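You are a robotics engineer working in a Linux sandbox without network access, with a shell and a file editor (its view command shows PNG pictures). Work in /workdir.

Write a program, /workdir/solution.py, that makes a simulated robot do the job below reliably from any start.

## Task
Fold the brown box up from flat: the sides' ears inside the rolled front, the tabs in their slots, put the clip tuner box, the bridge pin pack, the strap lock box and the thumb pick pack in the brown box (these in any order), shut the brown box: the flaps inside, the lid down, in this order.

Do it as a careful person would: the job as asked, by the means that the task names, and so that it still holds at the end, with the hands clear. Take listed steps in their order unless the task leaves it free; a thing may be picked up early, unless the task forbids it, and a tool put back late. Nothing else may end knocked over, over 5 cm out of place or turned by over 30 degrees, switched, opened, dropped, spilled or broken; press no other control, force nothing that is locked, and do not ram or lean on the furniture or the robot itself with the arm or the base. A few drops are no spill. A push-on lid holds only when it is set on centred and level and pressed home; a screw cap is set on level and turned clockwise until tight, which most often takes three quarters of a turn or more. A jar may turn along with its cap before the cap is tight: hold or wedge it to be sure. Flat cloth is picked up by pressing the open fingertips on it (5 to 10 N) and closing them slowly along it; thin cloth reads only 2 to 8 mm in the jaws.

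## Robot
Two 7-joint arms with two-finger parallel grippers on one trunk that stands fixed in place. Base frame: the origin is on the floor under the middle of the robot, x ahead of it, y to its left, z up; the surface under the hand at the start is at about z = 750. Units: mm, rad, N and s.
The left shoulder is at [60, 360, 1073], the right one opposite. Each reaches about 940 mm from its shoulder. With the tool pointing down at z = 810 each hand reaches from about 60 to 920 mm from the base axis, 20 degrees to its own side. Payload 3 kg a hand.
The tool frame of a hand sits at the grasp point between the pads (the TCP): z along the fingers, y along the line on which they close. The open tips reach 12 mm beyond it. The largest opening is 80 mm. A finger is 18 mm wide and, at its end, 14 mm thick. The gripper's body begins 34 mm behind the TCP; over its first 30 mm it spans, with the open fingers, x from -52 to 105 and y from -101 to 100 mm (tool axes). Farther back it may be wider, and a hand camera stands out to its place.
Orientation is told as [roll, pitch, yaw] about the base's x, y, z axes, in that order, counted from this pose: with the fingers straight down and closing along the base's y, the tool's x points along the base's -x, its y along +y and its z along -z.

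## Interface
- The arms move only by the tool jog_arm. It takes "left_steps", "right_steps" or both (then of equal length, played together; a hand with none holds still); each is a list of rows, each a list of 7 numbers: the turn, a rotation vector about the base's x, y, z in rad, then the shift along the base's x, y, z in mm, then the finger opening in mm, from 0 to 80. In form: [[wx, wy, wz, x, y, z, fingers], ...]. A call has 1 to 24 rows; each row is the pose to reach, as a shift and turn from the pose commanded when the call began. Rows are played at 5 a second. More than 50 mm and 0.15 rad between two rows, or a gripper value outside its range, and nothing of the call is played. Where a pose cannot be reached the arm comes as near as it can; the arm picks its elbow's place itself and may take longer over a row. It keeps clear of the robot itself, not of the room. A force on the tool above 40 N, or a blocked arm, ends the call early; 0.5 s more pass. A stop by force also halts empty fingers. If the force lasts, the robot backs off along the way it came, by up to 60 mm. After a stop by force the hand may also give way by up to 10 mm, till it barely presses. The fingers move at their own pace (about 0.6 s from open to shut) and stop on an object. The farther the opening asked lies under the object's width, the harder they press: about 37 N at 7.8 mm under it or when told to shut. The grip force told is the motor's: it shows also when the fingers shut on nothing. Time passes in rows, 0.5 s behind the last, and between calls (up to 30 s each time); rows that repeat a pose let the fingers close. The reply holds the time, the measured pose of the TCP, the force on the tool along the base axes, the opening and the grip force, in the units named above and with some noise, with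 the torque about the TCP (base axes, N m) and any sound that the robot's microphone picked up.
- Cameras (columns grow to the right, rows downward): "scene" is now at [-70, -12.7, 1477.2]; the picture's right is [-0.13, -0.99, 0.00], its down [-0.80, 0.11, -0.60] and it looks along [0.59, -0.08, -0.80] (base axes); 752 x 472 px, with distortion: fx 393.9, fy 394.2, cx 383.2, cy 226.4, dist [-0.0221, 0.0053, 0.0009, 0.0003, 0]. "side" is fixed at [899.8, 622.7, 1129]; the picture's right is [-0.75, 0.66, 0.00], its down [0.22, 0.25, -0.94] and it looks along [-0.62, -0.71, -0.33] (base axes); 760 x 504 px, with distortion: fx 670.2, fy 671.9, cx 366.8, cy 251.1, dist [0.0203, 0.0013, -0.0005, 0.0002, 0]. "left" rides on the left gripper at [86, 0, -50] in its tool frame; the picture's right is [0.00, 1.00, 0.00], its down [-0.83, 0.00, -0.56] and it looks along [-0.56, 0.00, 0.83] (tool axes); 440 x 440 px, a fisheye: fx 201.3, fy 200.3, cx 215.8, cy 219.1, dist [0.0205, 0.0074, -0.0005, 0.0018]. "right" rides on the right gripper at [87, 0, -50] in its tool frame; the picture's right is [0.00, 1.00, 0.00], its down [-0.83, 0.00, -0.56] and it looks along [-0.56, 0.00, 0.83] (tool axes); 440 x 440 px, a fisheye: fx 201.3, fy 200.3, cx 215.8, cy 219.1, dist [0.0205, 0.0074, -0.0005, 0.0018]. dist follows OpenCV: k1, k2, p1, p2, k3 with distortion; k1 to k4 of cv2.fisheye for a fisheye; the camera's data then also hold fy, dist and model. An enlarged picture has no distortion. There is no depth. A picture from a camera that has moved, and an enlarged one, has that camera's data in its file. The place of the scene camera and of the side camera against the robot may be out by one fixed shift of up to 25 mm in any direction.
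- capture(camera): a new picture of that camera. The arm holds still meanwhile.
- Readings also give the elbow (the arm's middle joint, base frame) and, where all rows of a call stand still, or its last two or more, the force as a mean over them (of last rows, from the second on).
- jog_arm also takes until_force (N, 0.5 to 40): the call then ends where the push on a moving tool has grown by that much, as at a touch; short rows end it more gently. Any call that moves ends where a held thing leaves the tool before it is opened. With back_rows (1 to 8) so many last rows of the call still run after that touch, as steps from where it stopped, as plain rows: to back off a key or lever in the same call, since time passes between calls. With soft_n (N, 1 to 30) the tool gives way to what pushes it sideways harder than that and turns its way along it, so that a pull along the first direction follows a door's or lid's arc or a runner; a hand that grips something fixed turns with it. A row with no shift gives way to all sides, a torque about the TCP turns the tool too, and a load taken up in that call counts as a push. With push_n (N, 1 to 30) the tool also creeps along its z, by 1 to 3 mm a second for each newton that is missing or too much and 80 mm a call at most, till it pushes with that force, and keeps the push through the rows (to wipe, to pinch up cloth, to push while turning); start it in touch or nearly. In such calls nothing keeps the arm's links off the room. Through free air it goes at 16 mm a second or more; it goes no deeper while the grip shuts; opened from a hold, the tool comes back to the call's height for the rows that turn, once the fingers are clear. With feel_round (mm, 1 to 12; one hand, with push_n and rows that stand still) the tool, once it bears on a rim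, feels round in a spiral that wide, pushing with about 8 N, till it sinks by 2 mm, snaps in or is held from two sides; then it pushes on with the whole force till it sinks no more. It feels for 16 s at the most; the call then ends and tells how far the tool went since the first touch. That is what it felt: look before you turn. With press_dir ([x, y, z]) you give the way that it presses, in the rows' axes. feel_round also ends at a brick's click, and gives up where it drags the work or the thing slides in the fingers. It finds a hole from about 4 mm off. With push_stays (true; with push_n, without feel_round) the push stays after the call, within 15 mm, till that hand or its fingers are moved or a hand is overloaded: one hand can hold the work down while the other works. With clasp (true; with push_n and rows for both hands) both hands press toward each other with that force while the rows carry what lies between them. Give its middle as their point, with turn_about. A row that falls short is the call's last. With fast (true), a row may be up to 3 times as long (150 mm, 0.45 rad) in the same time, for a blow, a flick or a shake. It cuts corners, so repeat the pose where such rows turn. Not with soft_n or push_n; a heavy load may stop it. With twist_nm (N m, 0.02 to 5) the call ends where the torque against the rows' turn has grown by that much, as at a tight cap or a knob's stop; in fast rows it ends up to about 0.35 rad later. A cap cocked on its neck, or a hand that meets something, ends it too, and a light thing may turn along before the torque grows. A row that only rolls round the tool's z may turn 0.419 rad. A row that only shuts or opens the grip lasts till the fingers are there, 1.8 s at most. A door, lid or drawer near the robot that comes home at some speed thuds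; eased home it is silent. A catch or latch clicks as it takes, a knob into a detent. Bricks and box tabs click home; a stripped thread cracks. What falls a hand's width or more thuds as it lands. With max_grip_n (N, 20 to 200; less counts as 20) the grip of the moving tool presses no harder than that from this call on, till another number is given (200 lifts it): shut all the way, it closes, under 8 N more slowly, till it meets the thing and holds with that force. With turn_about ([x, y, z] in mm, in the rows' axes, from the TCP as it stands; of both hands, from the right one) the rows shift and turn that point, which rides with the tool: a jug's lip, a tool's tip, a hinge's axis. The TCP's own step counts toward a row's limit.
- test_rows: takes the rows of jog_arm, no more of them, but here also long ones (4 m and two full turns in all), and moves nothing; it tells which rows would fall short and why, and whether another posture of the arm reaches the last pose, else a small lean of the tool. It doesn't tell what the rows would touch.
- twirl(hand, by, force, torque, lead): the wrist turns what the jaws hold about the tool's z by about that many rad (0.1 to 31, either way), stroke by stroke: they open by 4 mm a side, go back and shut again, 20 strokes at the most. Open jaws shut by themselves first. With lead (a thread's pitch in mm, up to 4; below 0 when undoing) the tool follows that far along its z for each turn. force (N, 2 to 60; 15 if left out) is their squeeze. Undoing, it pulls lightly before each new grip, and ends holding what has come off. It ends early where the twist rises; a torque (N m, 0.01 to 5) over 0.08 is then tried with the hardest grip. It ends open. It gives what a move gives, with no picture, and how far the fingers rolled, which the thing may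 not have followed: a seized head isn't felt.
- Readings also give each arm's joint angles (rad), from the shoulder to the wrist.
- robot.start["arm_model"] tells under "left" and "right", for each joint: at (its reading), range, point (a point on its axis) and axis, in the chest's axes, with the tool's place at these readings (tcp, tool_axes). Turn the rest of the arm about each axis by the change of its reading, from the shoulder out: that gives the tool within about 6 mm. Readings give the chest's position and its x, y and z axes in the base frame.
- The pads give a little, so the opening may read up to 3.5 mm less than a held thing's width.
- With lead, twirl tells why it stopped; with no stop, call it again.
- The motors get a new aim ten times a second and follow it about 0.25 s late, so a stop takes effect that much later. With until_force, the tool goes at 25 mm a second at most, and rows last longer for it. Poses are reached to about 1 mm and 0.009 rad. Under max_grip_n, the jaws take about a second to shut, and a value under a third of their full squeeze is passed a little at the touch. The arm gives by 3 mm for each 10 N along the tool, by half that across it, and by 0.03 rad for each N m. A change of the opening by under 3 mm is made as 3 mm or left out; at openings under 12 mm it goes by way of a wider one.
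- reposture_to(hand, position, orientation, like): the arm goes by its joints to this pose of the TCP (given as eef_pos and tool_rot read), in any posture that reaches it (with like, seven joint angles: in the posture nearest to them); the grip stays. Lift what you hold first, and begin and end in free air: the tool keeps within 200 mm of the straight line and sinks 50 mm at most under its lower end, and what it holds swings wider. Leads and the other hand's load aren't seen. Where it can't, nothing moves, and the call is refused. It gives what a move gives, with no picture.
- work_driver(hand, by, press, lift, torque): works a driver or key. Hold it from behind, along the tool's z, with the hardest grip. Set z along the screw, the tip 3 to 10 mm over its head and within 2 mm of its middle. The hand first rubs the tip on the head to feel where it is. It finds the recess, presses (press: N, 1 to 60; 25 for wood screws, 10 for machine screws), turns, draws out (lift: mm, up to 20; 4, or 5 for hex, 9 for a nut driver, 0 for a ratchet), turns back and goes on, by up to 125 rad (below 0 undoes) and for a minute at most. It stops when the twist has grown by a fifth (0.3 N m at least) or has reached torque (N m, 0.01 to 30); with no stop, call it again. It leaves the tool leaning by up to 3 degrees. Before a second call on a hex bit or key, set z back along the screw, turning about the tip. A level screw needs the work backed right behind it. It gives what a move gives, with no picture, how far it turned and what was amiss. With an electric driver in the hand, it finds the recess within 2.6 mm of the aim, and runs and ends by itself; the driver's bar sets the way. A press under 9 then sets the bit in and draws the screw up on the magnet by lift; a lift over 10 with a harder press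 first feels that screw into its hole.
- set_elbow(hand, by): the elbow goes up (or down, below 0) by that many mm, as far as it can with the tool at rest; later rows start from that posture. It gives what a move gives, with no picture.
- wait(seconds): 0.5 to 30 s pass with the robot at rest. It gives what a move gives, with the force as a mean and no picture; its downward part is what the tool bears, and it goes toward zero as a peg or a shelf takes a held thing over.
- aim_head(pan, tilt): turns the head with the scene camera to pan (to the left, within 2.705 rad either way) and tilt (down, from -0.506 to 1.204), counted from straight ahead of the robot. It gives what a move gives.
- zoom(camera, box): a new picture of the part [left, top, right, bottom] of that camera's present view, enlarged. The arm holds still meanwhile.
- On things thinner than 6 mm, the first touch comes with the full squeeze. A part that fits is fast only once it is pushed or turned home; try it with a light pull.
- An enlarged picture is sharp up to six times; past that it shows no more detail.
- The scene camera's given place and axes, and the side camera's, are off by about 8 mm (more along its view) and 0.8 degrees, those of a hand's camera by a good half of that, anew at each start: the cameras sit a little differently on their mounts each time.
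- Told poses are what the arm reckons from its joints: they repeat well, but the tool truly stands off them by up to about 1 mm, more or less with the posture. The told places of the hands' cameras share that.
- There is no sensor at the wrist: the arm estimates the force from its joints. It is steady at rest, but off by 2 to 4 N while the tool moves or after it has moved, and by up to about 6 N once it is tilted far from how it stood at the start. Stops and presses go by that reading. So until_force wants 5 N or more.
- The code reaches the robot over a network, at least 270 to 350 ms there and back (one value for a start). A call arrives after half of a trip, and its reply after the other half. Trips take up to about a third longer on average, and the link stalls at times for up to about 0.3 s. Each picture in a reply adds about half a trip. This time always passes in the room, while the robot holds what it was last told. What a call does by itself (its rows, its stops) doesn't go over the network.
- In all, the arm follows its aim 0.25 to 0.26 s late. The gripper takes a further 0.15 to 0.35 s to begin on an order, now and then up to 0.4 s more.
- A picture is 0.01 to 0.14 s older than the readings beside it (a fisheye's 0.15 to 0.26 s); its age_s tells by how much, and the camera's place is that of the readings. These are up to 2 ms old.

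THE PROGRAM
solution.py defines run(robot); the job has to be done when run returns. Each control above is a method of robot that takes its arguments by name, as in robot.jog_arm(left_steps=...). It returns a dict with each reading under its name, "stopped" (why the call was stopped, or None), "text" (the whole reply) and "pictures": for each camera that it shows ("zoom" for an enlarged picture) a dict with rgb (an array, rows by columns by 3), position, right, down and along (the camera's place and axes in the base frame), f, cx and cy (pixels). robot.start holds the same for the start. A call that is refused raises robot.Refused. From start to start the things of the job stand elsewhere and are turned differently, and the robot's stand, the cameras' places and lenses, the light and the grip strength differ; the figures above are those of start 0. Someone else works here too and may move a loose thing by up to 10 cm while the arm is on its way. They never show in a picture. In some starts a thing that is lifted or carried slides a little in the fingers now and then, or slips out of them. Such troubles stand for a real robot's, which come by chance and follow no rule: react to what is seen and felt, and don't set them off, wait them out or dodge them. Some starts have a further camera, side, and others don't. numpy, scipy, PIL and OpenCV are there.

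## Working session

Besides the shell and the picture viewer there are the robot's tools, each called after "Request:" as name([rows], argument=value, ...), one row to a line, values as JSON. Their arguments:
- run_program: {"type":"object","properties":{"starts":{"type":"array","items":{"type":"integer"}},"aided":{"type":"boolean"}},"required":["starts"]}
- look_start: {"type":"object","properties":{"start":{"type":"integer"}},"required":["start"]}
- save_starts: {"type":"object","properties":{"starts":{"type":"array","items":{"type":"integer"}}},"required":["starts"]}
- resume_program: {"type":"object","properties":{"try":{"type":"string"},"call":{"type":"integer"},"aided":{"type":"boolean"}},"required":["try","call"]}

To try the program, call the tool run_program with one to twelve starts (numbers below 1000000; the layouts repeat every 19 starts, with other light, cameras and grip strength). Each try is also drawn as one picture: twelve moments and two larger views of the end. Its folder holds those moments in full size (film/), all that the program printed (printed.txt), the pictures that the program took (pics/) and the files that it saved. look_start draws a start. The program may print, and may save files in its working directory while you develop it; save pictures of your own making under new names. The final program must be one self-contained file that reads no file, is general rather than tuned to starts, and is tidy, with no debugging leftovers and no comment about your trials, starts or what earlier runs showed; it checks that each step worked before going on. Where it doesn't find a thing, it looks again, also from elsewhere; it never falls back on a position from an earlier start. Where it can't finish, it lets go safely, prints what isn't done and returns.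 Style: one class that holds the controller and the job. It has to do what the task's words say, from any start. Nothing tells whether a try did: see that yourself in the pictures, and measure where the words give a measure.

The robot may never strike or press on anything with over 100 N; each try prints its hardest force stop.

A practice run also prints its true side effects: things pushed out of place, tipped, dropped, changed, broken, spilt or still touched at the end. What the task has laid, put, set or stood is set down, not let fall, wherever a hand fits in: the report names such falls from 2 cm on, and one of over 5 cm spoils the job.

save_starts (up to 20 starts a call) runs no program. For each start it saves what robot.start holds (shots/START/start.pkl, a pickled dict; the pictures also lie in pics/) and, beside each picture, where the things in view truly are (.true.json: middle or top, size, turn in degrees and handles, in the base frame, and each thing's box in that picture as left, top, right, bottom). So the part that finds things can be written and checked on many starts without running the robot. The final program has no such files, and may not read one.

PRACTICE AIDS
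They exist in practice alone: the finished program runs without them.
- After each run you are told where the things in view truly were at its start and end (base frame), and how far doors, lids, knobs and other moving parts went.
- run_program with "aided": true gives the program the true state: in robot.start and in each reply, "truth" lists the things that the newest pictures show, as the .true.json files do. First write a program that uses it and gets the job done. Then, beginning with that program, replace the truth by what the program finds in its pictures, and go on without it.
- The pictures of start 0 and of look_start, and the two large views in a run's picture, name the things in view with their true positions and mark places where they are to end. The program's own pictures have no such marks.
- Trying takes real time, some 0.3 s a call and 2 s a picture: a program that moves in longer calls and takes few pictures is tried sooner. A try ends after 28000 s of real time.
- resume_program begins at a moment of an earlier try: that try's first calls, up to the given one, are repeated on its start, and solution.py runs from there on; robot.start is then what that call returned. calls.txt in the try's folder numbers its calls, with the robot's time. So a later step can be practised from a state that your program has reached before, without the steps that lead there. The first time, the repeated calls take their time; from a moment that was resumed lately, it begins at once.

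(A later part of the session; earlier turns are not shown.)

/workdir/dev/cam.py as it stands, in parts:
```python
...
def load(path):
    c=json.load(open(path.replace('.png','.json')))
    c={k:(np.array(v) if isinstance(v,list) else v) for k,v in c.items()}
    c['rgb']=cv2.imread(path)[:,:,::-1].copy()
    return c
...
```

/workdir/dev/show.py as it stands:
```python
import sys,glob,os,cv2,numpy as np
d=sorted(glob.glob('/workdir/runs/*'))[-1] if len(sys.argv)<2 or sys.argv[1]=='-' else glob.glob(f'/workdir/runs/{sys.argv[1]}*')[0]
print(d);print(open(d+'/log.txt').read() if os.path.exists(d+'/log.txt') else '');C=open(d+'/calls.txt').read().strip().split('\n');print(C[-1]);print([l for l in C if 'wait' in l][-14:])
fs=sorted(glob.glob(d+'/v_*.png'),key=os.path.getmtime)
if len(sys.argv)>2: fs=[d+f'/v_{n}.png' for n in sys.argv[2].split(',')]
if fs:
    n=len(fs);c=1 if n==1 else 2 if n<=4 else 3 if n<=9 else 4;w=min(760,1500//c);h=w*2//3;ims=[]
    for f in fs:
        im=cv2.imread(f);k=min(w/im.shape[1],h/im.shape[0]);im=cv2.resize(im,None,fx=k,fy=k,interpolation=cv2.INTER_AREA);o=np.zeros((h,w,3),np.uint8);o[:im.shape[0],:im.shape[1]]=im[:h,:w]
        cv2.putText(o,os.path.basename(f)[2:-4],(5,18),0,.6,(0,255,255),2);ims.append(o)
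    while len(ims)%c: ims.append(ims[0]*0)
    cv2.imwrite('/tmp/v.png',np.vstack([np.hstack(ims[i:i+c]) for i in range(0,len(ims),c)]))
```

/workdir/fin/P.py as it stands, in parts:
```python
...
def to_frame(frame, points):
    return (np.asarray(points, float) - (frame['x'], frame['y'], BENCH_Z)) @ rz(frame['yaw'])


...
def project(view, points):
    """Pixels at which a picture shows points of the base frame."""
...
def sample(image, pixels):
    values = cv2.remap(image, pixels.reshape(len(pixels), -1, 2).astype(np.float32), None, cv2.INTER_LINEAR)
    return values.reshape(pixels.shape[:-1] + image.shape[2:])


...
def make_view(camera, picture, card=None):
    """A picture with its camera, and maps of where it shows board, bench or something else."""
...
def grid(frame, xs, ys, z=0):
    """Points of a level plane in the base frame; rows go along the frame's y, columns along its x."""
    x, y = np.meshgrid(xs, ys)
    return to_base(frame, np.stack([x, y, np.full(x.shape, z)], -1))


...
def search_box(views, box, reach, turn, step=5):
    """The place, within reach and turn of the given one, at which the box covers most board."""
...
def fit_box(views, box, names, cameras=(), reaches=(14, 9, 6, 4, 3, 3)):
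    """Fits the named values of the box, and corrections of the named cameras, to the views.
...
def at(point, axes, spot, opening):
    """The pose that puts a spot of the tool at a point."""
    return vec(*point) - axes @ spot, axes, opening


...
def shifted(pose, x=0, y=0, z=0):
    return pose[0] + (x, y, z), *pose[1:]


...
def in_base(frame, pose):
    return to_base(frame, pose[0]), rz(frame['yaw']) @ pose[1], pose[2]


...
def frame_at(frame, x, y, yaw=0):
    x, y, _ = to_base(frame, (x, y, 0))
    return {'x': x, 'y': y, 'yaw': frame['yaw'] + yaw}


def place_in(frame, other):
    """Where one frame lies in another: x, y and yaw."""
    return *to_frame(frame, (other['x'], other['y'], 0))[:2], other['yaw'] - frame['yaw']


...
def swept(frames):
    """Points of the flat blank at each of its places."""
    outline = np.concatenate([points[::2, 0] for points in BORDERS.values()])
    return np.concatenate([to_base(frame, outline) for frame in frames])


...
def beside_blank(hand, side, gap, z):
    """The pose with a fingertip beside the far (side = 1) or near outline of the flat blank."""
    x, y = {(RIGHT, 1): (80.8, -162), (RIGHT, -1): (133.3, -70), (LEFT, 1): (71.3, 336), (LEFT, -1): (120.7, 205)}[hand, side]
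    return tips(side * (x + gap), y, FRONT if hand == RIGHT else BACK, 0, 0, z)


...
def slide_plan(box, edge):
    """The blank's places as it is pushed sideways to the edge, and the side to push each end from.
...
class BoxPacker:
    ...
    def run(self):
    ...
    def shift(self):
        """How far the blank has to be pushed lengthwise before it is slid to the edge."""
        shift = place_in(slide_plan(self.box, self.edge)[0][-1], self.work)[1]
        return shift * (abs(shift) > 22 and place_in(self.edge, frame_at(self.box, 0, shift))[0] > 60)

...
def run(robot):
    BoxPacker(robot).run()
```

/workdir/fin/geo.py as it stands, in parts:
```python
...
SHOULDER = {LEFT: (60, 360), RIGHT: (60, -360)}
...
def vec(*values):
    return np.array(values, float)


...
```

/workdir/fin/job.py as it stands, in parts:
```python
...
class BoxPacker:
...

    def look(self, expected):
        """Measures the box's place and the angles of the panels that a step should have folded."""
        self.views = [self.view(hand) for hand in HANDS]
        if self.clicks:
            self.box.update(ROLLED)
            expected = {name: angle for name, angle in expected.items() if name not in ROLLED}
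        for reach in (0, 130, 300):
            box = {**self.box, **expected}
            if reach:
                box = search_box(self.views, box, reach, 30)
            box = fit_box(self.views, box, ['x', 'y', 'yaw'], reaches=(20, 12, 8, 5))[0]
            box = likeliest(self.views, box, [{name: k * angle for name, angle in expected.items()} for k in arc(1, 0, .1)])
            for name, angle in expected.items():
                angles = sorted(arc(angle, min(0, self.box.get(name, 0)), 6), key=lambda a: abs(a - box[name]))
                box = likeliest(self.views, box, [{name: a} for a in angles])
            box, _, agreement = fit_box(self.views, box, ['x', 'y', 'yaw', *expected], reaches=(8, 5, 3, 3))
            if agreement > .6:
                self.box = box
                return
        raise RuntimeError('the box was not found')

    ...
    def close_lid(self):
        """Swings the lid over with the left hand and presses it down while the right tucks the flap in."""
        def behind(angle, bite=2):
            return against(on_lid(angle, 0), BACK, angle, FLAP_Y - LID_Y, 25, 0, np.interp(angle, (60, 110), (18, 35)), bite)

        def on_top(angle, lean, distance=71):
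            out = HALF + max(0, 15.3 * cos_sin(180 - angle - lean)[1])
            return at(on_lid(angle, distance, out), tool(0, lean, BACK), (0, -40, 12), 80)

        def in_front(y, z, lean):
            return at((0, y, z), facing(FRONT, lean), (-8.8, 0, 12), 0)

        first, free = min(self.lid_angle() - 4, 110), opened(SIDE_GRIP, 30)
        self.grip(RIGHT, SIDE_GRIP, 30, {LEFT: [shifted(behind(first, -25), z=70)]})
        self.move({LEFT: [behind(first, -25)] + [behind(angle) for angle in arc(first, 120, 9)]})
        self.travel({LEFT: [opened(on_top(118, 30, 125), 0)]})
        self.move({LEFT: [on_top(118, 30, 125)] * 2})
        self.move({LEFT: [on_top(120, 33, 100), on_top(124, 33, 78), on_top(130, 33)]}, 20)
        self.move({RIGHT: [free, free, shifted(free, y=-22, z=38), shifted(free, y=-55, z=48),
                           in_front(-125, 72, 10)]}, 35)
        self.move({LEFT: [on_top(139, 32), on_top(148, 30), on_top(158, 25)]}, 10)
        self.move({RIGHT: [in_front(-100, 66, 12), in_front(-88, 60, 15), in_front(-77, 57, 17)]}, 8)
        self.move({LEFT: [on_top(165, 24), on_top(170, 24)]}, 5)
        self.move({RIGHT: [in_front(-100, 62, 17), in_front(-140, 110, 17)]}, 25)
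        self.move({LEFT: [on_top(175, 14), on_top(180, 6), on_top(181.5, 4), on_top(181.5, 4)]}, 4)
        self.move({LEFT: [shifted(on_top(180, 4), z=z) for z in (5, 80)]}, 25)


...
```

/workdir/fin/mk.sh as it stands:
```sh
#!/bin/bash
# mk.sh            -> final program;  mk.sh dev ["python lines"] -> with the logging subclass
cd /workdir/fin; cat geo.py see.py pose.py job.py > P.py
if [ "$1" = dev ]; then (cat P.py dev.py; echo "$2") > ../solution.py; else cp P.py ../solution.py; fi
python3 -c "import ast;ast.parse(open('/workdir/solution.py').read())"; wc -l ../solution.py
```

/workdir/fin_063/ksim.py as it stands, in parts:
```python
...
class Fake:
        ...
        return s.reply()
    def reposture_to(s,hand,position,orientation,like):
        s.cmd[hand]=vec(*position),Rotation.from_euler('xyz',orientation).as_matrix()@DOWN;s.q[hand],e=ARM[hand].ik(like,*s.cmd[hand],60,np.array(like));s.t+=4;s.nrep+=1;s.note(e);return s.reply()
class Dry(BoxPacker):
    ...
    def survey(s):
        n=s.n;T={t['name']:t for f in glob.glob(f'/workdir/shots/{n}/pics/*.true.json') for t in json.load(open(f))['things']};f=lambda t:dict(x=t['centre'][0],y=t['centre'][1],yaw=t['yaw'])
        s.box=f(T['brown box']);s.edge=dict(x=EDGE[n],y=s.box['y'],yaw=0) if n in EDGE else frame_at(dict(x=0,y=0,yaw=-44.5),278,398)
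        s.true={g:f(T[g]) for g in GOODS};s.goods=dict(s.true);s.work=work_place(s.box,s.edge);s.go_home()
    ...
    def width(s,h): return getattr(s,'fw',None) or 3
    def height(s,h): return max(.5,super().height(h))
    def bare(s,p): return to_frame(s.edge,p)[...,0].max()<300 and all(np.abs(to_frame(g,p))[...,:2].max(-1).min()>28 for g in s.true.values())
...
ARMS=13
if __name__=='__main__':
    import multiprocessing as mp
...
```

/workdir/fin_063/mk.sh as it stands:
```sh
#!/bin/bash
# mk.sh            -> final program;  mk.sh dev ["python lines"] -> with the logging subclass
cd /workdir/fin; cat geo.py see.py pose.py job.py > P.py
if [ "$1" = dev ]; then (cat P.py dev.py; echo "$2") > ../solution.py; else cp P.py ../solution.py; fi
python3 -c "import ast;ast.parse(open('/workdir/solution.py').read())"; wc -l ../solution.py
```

View /tmp/v.png

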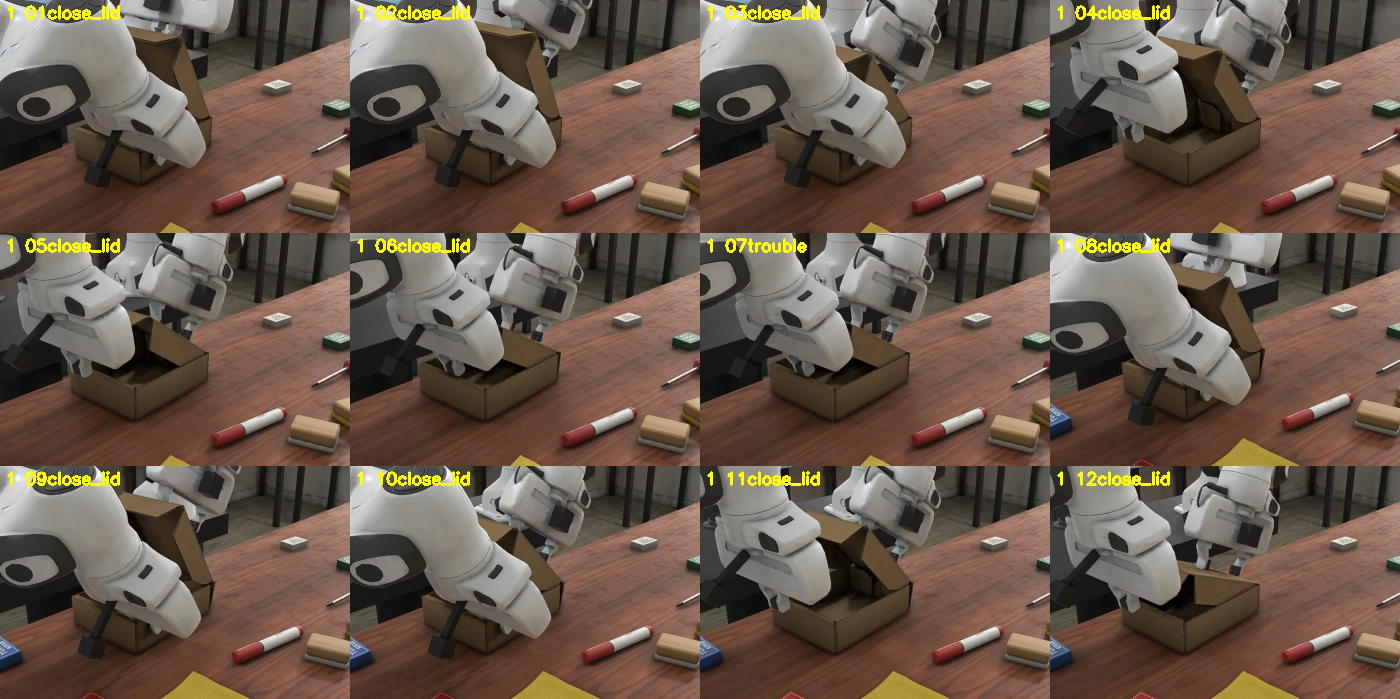

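```bash
cd /workdir/fin; python3 - <<'E'
s=open('job.py').read()
s=s.replace("""shifted(free, y=-55, z=48),
                           in_front(-125, 72, 10)]""","""shifted(free, y=-60, z=48),
                           in_front(-170, 72, 17)]""")
s=s.replace("[on_top(139, 32), on_top(148, 30), on_top(158, 25)]","[on_top(139, 32), on_top(148, 30), on_top(161, 25)]")
s=s.replace("[in_front(-100, 66, 12), in_front(-88, 60, 15), in_front(-77, 57, 17)]}, 8)","[in_front(-120, 60, 20), in_front(-90, 58, 20), in_front(-77, 57, 20)]}, 12)")
s=s.replace("[on_top(165, 24), on_top(170, 24)]","[on_top(166, 24), on_top(171, 24)]")
s=s.replace("[in_front(-100, 62, 17), in_front(-140, 110, 17)]","[in_front(-100, 62, 20), in_front(-140, 110, 20)]")
open('job.py','w').write(s)
import pickle,numpy as np
L=pickle.load(open('/workdir/runs/063_start2/looks.pkl','rb'))
for i,l in enumerate(L[:22]):
    print(i,list(l['expected'])[:2],{k:round(l['box'][k]) for k in('x','y','yaw')},{k[:12]:(v['centre'],v.get('yaw')) for k,v in l['T'].items() if 'screw' in k})
import json,glob
for f in glob.glob('/workdir/shots/2/pics/*.true.json'):
    for t in json.load(open(f))['things']:
        if 'brown' not in t['name'] : print(f[-20:-10],t['name'],t['centre'],t.get('size'),t.get('yaw'))
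E
python3 show.py 63 2 | grep -v "reposture\|spot" | head -24 | cut -c1-150
```

```text
0 [] {'x': 485, 'y': -73, 'yaw': -16} {'cross screwd': ([645.0, 270.0, 765.0], -97.0), 'rusty stripp': ([659.0, 419.0, 753.0], 39.0)}
1 [] {'x': 485, 'y': -73, 'yaw': -16} {'cross screwd': ([645.0, 270.0, 765.0], -97.0), 'rusty stripp': ([659.0, 419.0, 753.0], 39.0)}
2 [] {'x': 485, 'y': -73, 'yaw': -16} {'cross screwd': ([645.0, 270.0, 765.0], -97.0), 'rusty stripp': ([659.0, 419.0, 753.0], 39.0)}
3 [] {'x': 409, 'y': -64, 'yaw': 0} {'cross screwd': ([596.0, 306.0, 765.0], -167.0), 'rusty stripp': ([659.0, 419.0, 753.0], 39.0)}
4 ['near side'] {'x': 411, 'y': -65, 'yaw': 0} {'cross screwd': ([596.0, 306.0, 765.0], -167.0), 'rusty stripp': ([659.0, 419.0, 753.0], 39.0)}
5 [] {'x': 459, 'y': -63, 'yaw': 1} {'cross screwd': ([596.0, 306.0, 765.0], -167.0), 'rusty stripp': ([659.0, 419.0, 753.0], 39.0)}
6 ['far side'] {'x': 459, 'y': -63, 'yaw': 1} {'cross screwd': ([675.0, 238.0, 758.0], -84.0), 'rusty stripp': ([659.0, 419.0, 753.0], 39.0)}
7 ['far side'] {'x': 458, 'y': -63, 'yaw': 1} {'cross screwd': ([675.0, 238.0, 758.0], -84.0), 'rusty stripp': ([659.0, 419.0, 753.0], 39.0)}
8 ['far wing'] {'x': 464, 'y': -65, 'yaw': 2} {'cross screwd': ([675.0, 238.0, 758.0], -84.0), 'rusty stripp': ([659.0, 419.0, 753.0], 39.0)}
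9 ['near wing'] {'x': 463, 'y': -65, 'yaw': 2} {'cross screwd': ([675.0, 238.0, 758.0], -84.0), 'rusty stripp': ([659.0, 419.0, 753.0], 39.0)}
10 ['near wing', 'far wing'] {'x': 466, 'y': -63, 'yaw': 3} {'cross screwd': ([675.0, 238.0, 758.0], -84.0), 'rusty stripp': ([659.0, 419.0, 753.0], 39.0)}
11 ['near side', 'far side'] {'x': 469, 'y': -64, 'yaw': 4} {'cross screwd': ([675.0, 238.0, 758.0], -84.0), 'rusty stripp': ([659.0, 419.0, 753.0], 39.0)}
12 ['near front ear', 'far front ear'] {'x': 469, 'y': -65, 'yaw': 4} {'cross screwd': ([675.0, 238.0, 758.0], -84.0), 'rusty stripp': ([659.0, 419.0, 753.0], 39.0)}
13 ['front'] {'x': 470, 'y': -66, 'yaw': 4} {'cross screwd': ([675.0, 238.0, 758.0], -84.0), 'rusty stripp': ([659.0, 419.0, 753.0], 39.0)}
14 ['front', 'top'] {'x': 473, 'y': -31, 'yaw': 4} {'cross screwd': ([675.0, 238.0, 758.0], -84.0), 'rusty stripp': ([659.0, 419.0, 753.0], 39.0)}
15 ['front', 'top'] {'x': 472, 'y': 4, 'yaw': 5} {'cross screwd': ([675.0, 238.0, 758.0], -84.0), 'rusty stripp': ([659.0, 419.0, 753.0], 39.0)}
16 ['front', 'top'] {'x': 474, 'y': 37, 'yaw': 5} {'cross screwd': ([675.0, 238.0, 758.0], -84.0), 'rusty stripp': ([659.0, 419.0, 753.0], 39.0)}
17 ['front', 'top'] {'x': 475, 'y': 72, 'yaw': 6} {'cross screwd': ([675.0, 238.0, 758.0], -84.0), 'rusty stripp': ([659.0, 419.0, 753.0], 39.0)}
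s/000_side clip tuner box [390.0, -339.0, 759.0] [62.0, 45.0, 18.0] -106.0
s/000_side bridge pin pack [518.0, 341.0, 758.0] [55.0, 36.0, 16.0] -59.0
s/000_side strap lock box [580.0, -267.0, 759.0] [56.0, 42.0, 18.0] -88.0
s/000_side thumb pick pack [374.0, 267.0, 758.0] [50.0, 40.0, 17.0] -127.0
s/000_side microfibre cloth [737.0, -252.0, 753.0] None None
/000_scene clip tuner box [390.0, -339.0, 759.0] [62.0, 45.0, 18.0] -106.0
/000_scene bridge pin pack [518.0, 341.0, 758.0] [55.0, 36.0, 16.0] -59.0
/000_scene strap lock box [580.0, -267.0, 759.0] [56.0, 42.0, 18.0] -88.0
/000_scene thumb pick pack [374.0, 267.0, 758.0] [50.0, 40.0, 17.0] -127.0
/000_scene microfibre cloth [737.0, -252.0, 753.0] None None
/000_right clip tuner box [390.0, -339.0, 759.0] [62.0, 45.0, 18.0] -106.0
/000_right bridge pin pack [518.0, 341.0, 758.0] [55.0, 36.0, 16.0] -59.0
/000_right strap lock box [580.0, -267.0, 759.0] [56.0, 42.0, 18.0] -88.0
/000_right thumb pick pack [374.0, 267.0, 758.0] [50.0, 40.0, 17.0] -127.0
/000_right microfibre cloth [737.0, -252.0, 753.0] None None
s/000_left clip tuner box [390.0, -339.0, 759.0] [62.0, 45.0, 18.0] -106.0
s/000_left bridge pin pack [518.0, 341.0, 758.0] [55.0, 36.0, 16.0] -59.0
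s/000_left strap lock box [580.0, -267.0, 759.0] [56.0, 42.0, 18.0] -88.0
s/000_left thumb pick pack [374.0, 267.0, 758.0] [50.0, 40.0, 17.0] -127.0
s/000_left microfibre cloth [737.0, -252.0, 753.0] None None
== 063_start2
 17.7 at(171,-73,-16.2) err(-1.1,1.2,-0.3) q0.96 F2,2
  edge 314.4 -0.0 work(465,-61) 4
MARK #11 survey
  park bpp at(-152,410,16)
 52.4 at(171,-73,-16.3) moved(0,-0,-0.0) err(-1.0,0.9,-0.3) q0.94 F2,2
  park tpp at(-94,427,16)
 78.0 at(171,-73,-16.3) moved(0,0,-0.0) err(-0.9,1.0,-0.3) q0.95 F2,3
  park slb at(132,-242,16)
 102.9 at(171,-73,-16.3) moved(-0,0,-0.0) err(-1.0,1.1,-0.3) q0.95 F1,2
 122.4 at(94,-64,-0.4) moved(2,-3,-0.4) err(-0.5,0.8,-0.5) q0.93 F3,7 #64 bring the blank to the
 146.3 at(96,-65,-0.2) moved(2,-0,0.2) err(-0.3,0.4,-0.2) ns=36 q0.96 F21,5 #74 near side 44
 165.8 at(145,-63,1.3) moved(-6,2,1.5) err(0.1,0.8,0.3) q0.93 F2,2 #83 push the blank back
 191.9 at(145,-63,1.2) moved(-0,0,-0.2) err(-0.1,1.1,0.1) fs=11 q0.92 F21,6 #95 far side 16
 216.1 at(144,-63,1.1) moved(-1,-0,-0.1) err(-1.0,1.0,0.0) fs=49/49 q0.92 F4,21 #107 far side 50
 242.6 at(149,-65,2.2) moved(6,-2,1.1) err(-0.4,0.4,0.2) fw=16/17 q0.96 F21,5 #119 far wing 18
 268.0 at(148,-65,2.1) moved(-1,-0,-0.1) err(-0.3,1.0,0.1) nw=20 q0.91 F30,6 #131 near wing 18
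 312.4 at(152,-63,3.0) moved(3,2,0.9) err(-1.0,1.3,-0.0) fw=85/86 nw=87/86 q0.92 F21,16 #148 near wing and
 349.5 at(155,-64,3.8) moved(3,-1,0.8) err(-1.0,0.3,-0.2) fs=81/80 ns=81 q0.78 F19,21 #164 near side and
 378.9 at(155,-65,3.8) moved(-0,-1,-0.0) err(-1.0,-0.5,-0.2) ffe=83/79 nfe=83/83 q0.84 F21,3 #175 near front ea
 409.0 at(156,-66,3.9) moved(1,-1,0.1) err(-1.2,-0.7,-0.1) fr=19/17 q0.77 F4,26 #189 front 18
  ! 449.3 latch:1138 heard: click, click
 458.1 at(158,-31,4.3) moved(5,18,0.4) err(1.8,1.0,0.3) fr=73/89 to=90/87 in=90/92 fs=92 ns=85 q0.89 F4,6
 499.1 at(158,4,4.8) moved(2,18,0.5) err(0.5,0.6,-0.2) fr=90/89 to=90/89 in=90/90 fs=92/90 ns=87 q0.86 F4,4
```

```bash
cd /workdir/fin; python3 show.py 63 6 | grep -v "spot" | head -16 | cut -c1-260; ./mk.sh >/dev/null; cat > kf.py <<'E'
from ksim import *
for n in range(19):
    j=Dry(n);j.survey();b=j.box;sh=j.shift();al=frame_at(b,0,sh);fr,sides=slide_plan(al,j.edge)
    d=lambda fs:to_frame(j.edge,swept(fs))[:,0].max()
    o=[]
    for h in HANDS:
        for f in(al,fr[-1]):
            p=in_base(f,beside_blank(h,sides[h],8,0))[0];o.append(f"{h[0]}{sides[h]:+d} in{to_frame(j.edge,p)[0]:.0f} r{np.hypot(*(p[:2]-SHOULDER[h])):.0f}")
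    print(n,'at(%.0f,%.0f,%.0f)'%(place_in(j.edge,b)[0],b['y'],place_in(j.edge,b)[2]),f'shift {sh:.0f} depth {d([b]):.0f} {d([al]):.0f} {d(fr):.0f}',*o,sep=' | ')
E
OMP_NUM_THREADS=1 python3 kf.py
```

```text
== 063_start6
  reposture left
  reposture right
 19.4 at(133,-21,25.5) err(0.0,0.6,-0.4) q0.93 F2,3
  edge 314.7 0.1 work(465,-31) 4
MARK #11 survey
  park ctb at(-130,-255,-26)
  reposture right
 53.2 at(133,-22,25.5) moved(-0,-0,0.0) err(-0.1,0.6,-0.3) q0.92 F2,3
  ! 69.7 push_sideways:968 stopped in row 3 (left hand): the arm was blocked (arm near the robot's body); the command
     l[-128  203   39] w0.0 F[-1 -2  1] q[ 0.   0.1  0.4  3.  -0.9  0.1 -0.2] r[  87 -162   40] w0.0 F[0 0 1] q[-1.6 -0.8  2.1  2.4  1.2  0.7 -2. ]
  TROUBLE stopped in row 3 (left hand): the arm was blocked (arm near the robot's body); t
     l[-128  203   39] w0.0 F[-1 -2  1] q[ 0.   0.1  0.4  3.  -0.9  0.1 -0.2] r[  87 -162   40] w0.0 F[0 0 1] q[-1.6 -0.8  2.1  2.4  1.2  0.7 -2. ]
  shot 1 trouble fr=-0 to=0 in=0 ba=0 li=-0 fl=0 fs=0 ffe=0 nw=-0 nbe=0 [ 1. -0.  2.] 1.0
  ! 73.4 let_go:764 left hand out of reach, approached as far as the arm can: row 3 (row 3: joint 4 at its end (1 is at the shoulder); short by 15.0 mm and 0.0 rad)
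     l[-127  204   53] w0.0 F[ 0 -2  0] q[-0.3  0.   0.8  3.  -0.4  0.1 -0.6] r[  87 -162   85] w0.0 F[-1  1  0] q[-1.5 -0.7  2.   2.4  1.1  0.7 -1.9]
0 | at(153,-182,3) | shift 70 depth 276 272 272 | l+1 in211 r486 | l+1 in171 r450 | r+1 in246 r512 | r+1 in181 r446
1 | at(111,-80,-3) | shift 0 depth 233 233 233 | l+1 in208 r527 | l+1 in171 r490 | r+1 in191 r512 | r+1 in181 r503
2 | at(196,-74,-16) | shift 0 depth 377 377 377 | l+1 in365 r610 | l+1 in171 r410 | r+1 in237 r479 | r+1 in181 r434
3 | at(158,-100,7) | shift 0 depth 289 289 289 | l+1 in196 r456 | l+1 in171 r436 | r+1 in266 r523 | r+1 in181 r436
4 | at(143,-122,-8) | shift 40 depth 287 293 293 | l+1 in274 r491 | l+1 in171 r387 | r+1 in214 r429 | r+1 in181 r401
5 | at(113,4,-17) | shift -50 depth 298 283 283 | l+1 in272 r442 | l+1 in171 r335 | r+1 in136 r323 | r+1 in181 r372
6 | at(131,-22,26) | shift 0 depth 292 292 292 | l-1 in-75 r313 | l-1 in-37 r288 | r+1 in282 r586 | r+1 in181 r469
7 | at(126,-32,13) | shift 0 depth 268 268 268 | l+1 in128 r325 | l+1 in171 r370 | r+1 in249 r482 | r+1 in181 r408
8 | at(127,-165,6) | shift 60 depth 256 250 250 | l+1 in164 r479 | l+1 in171 r487 | r+1 in226 r534 | r+1 in181 r487
9 | at(165,-53,-11) | shift 0 depth 323 323 323 | l+1 in307 r691 | l+1 in171 r553 | r+1 in221 r612 | r+1 in181 r578
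10 | at(147,-71,18) | shift 30 depth 297 287 287 | l+1 in109 r279 | l+1 in171 r343 | r+1 in272 r476 | r+1 in181 r375
11 | at(172,-132,-11) | shift 0 depth 330 330 330 | l+1 in314 r592 | l+1 in171 r448 | r+1 in228 r482 | r+1 in181 r438
12 | at(184,-62,22) | shift 30 depth 340 328 328 | l+1 in120 r301 | l+1 in171 r355 | r+1 in316 r534 | r+1 in181 r386
13 | at(197,-3,-16) | shift 0 depth 378 378 378 | l+1 in366 r596 | l+1 in171 r398 | r+1 in238 r497 | r+1 in181 r459
14 | at(144,-157,22) | shift 80 depth 300 270 270 | l-1 in-82 r324 | l-1 in-37 r294 | r+1 in257 r487 | r+1 in181 r399
15 | at(173,-47,13) | shift 0 depth 315 315 315 | l+1 in175 r473 | l+1 in171 r472 | r+1 in296 r615 | r+1 in181 r496
16 | at(131,-3,10) | shift -150 depth 267 292 292 | l+1 in179 r729 | l+1 in171 r717 | r+1 in270 r408 | r+1 in181 r340
17 | at(133,21,-21) | shift -70 depth 335 310 310 | l+1 in302 r470 | l+1 in171 r330 | r+1 in133 r314 | r+1 in181 r368
18 | at(159,-227,-6) | shift 170 depth 294 312 312 | l+1 in291 r471 | l+1 in171 r351 | r+1 in248 r439 | r+1 in181 r380
```

```bash
cd /workdir/fin; cat > kmap.py <<'E'
"""top-down maps with the low fingertips and hand bodies of a dry run"""
import ksim
from ksim import *
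class Rec(Fake):
    def __init__(s,S): s.low=[];super().__init__(S)
    def note(s,e):
        for h in HANDS:
            p,R=s.cmd[h];w=s.w[h] if s.w[h]>0 else 3
            ys=w/2+vec(0,15);pts=[(x,y,12) for x in(-9,9) for y in(*ys,*-ys)]+[(x,y,-34) for x in(-20,31) for y in(-101,101)]+[(113,0,-52),(-52,0,-40)]
            q=p+vec(*pts)@R.T;s.low+=[(*a,'pa' in s.tag[:2]) for a in q if a[2]<750+33]
ksim.Fake=Rec
def one(n):
    j=Dry(n)
    j.run();V=[make_view(c,p) for c,p in j.S['pictures'].items() if c in('scene',)];v=V[0];e={**j.edge,'x':j.work['x'],'y':j.work['y']};x0=place_in(j.edge,j.work)[0];e=frame_at(e,-x0,0)
    T={t['name']:t for f in glob.glob(f'/workdir/shots/{n}/pics/*.true.json') for t in json.load(open(f))['things']};b=T['brown box'];b=dict(x=b['centre'][0],y=b['centre'][1],yaw=b['yaw'])
    _,er,_=fit_box([v],search_box([v],b,30,3),['x','y','yaw']) ; f=fit_box([v],search_box([v],b,30,3),['x','y','yaw'])[0];v['position']=v['position']+(b['x']-f['x'],b['y']-f['y'],0)
    k=1.6;xs=np.arange(430,-60,-k);ys=np.arange(560,-480,-k);im=sample(j.S['pictures']['scene']['rgb'],project(v,grid(e,xs,ys,5))).transpose(1,0,2)[:,:,::-1].copy()
    def dot(P,c,r=0):
        for x,y,_ in to_frame(e,P): cv2.circle(im,(int((560-y)/k),int((430-x)/k)),r,c,-1)
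    dot(swept([j.work]),(255,255,255));L=np.array(j.robot.low);dot(L[L[:,3]==0,:3],(0,255,0),1);dot(L[L[:,3]==1,:3],(255,255,0),1)
    cv2.putText(im,f"{n} X={x0:.0f} ({j.work['x']:.0f},{j.work['y']:.0f})",(5,20),0,.6,(0,255,255),2);return im
if __name__=='__main__':
    import multiprocessing as mp
    L=[int(a) for a in sys.argv[1:]]
    with mp.Pool(2) as p: I=p.map(one,L)
    I+=[I[0]*0]*(len(I)%2);cv2.imwrite('/tmp/v.png',np.vstack([np.hstack(I[i:i+2]) for i in range(0,len(I),2)]))
E
sed -i "s/return max(.5,super().height(h))/return max(.5,super().height(h))/" ksim.py; OMP_NUM_THREADS=1 python3 kmap.py 4 5 7 10 12 13 17 18
```

```text
(no output)
```

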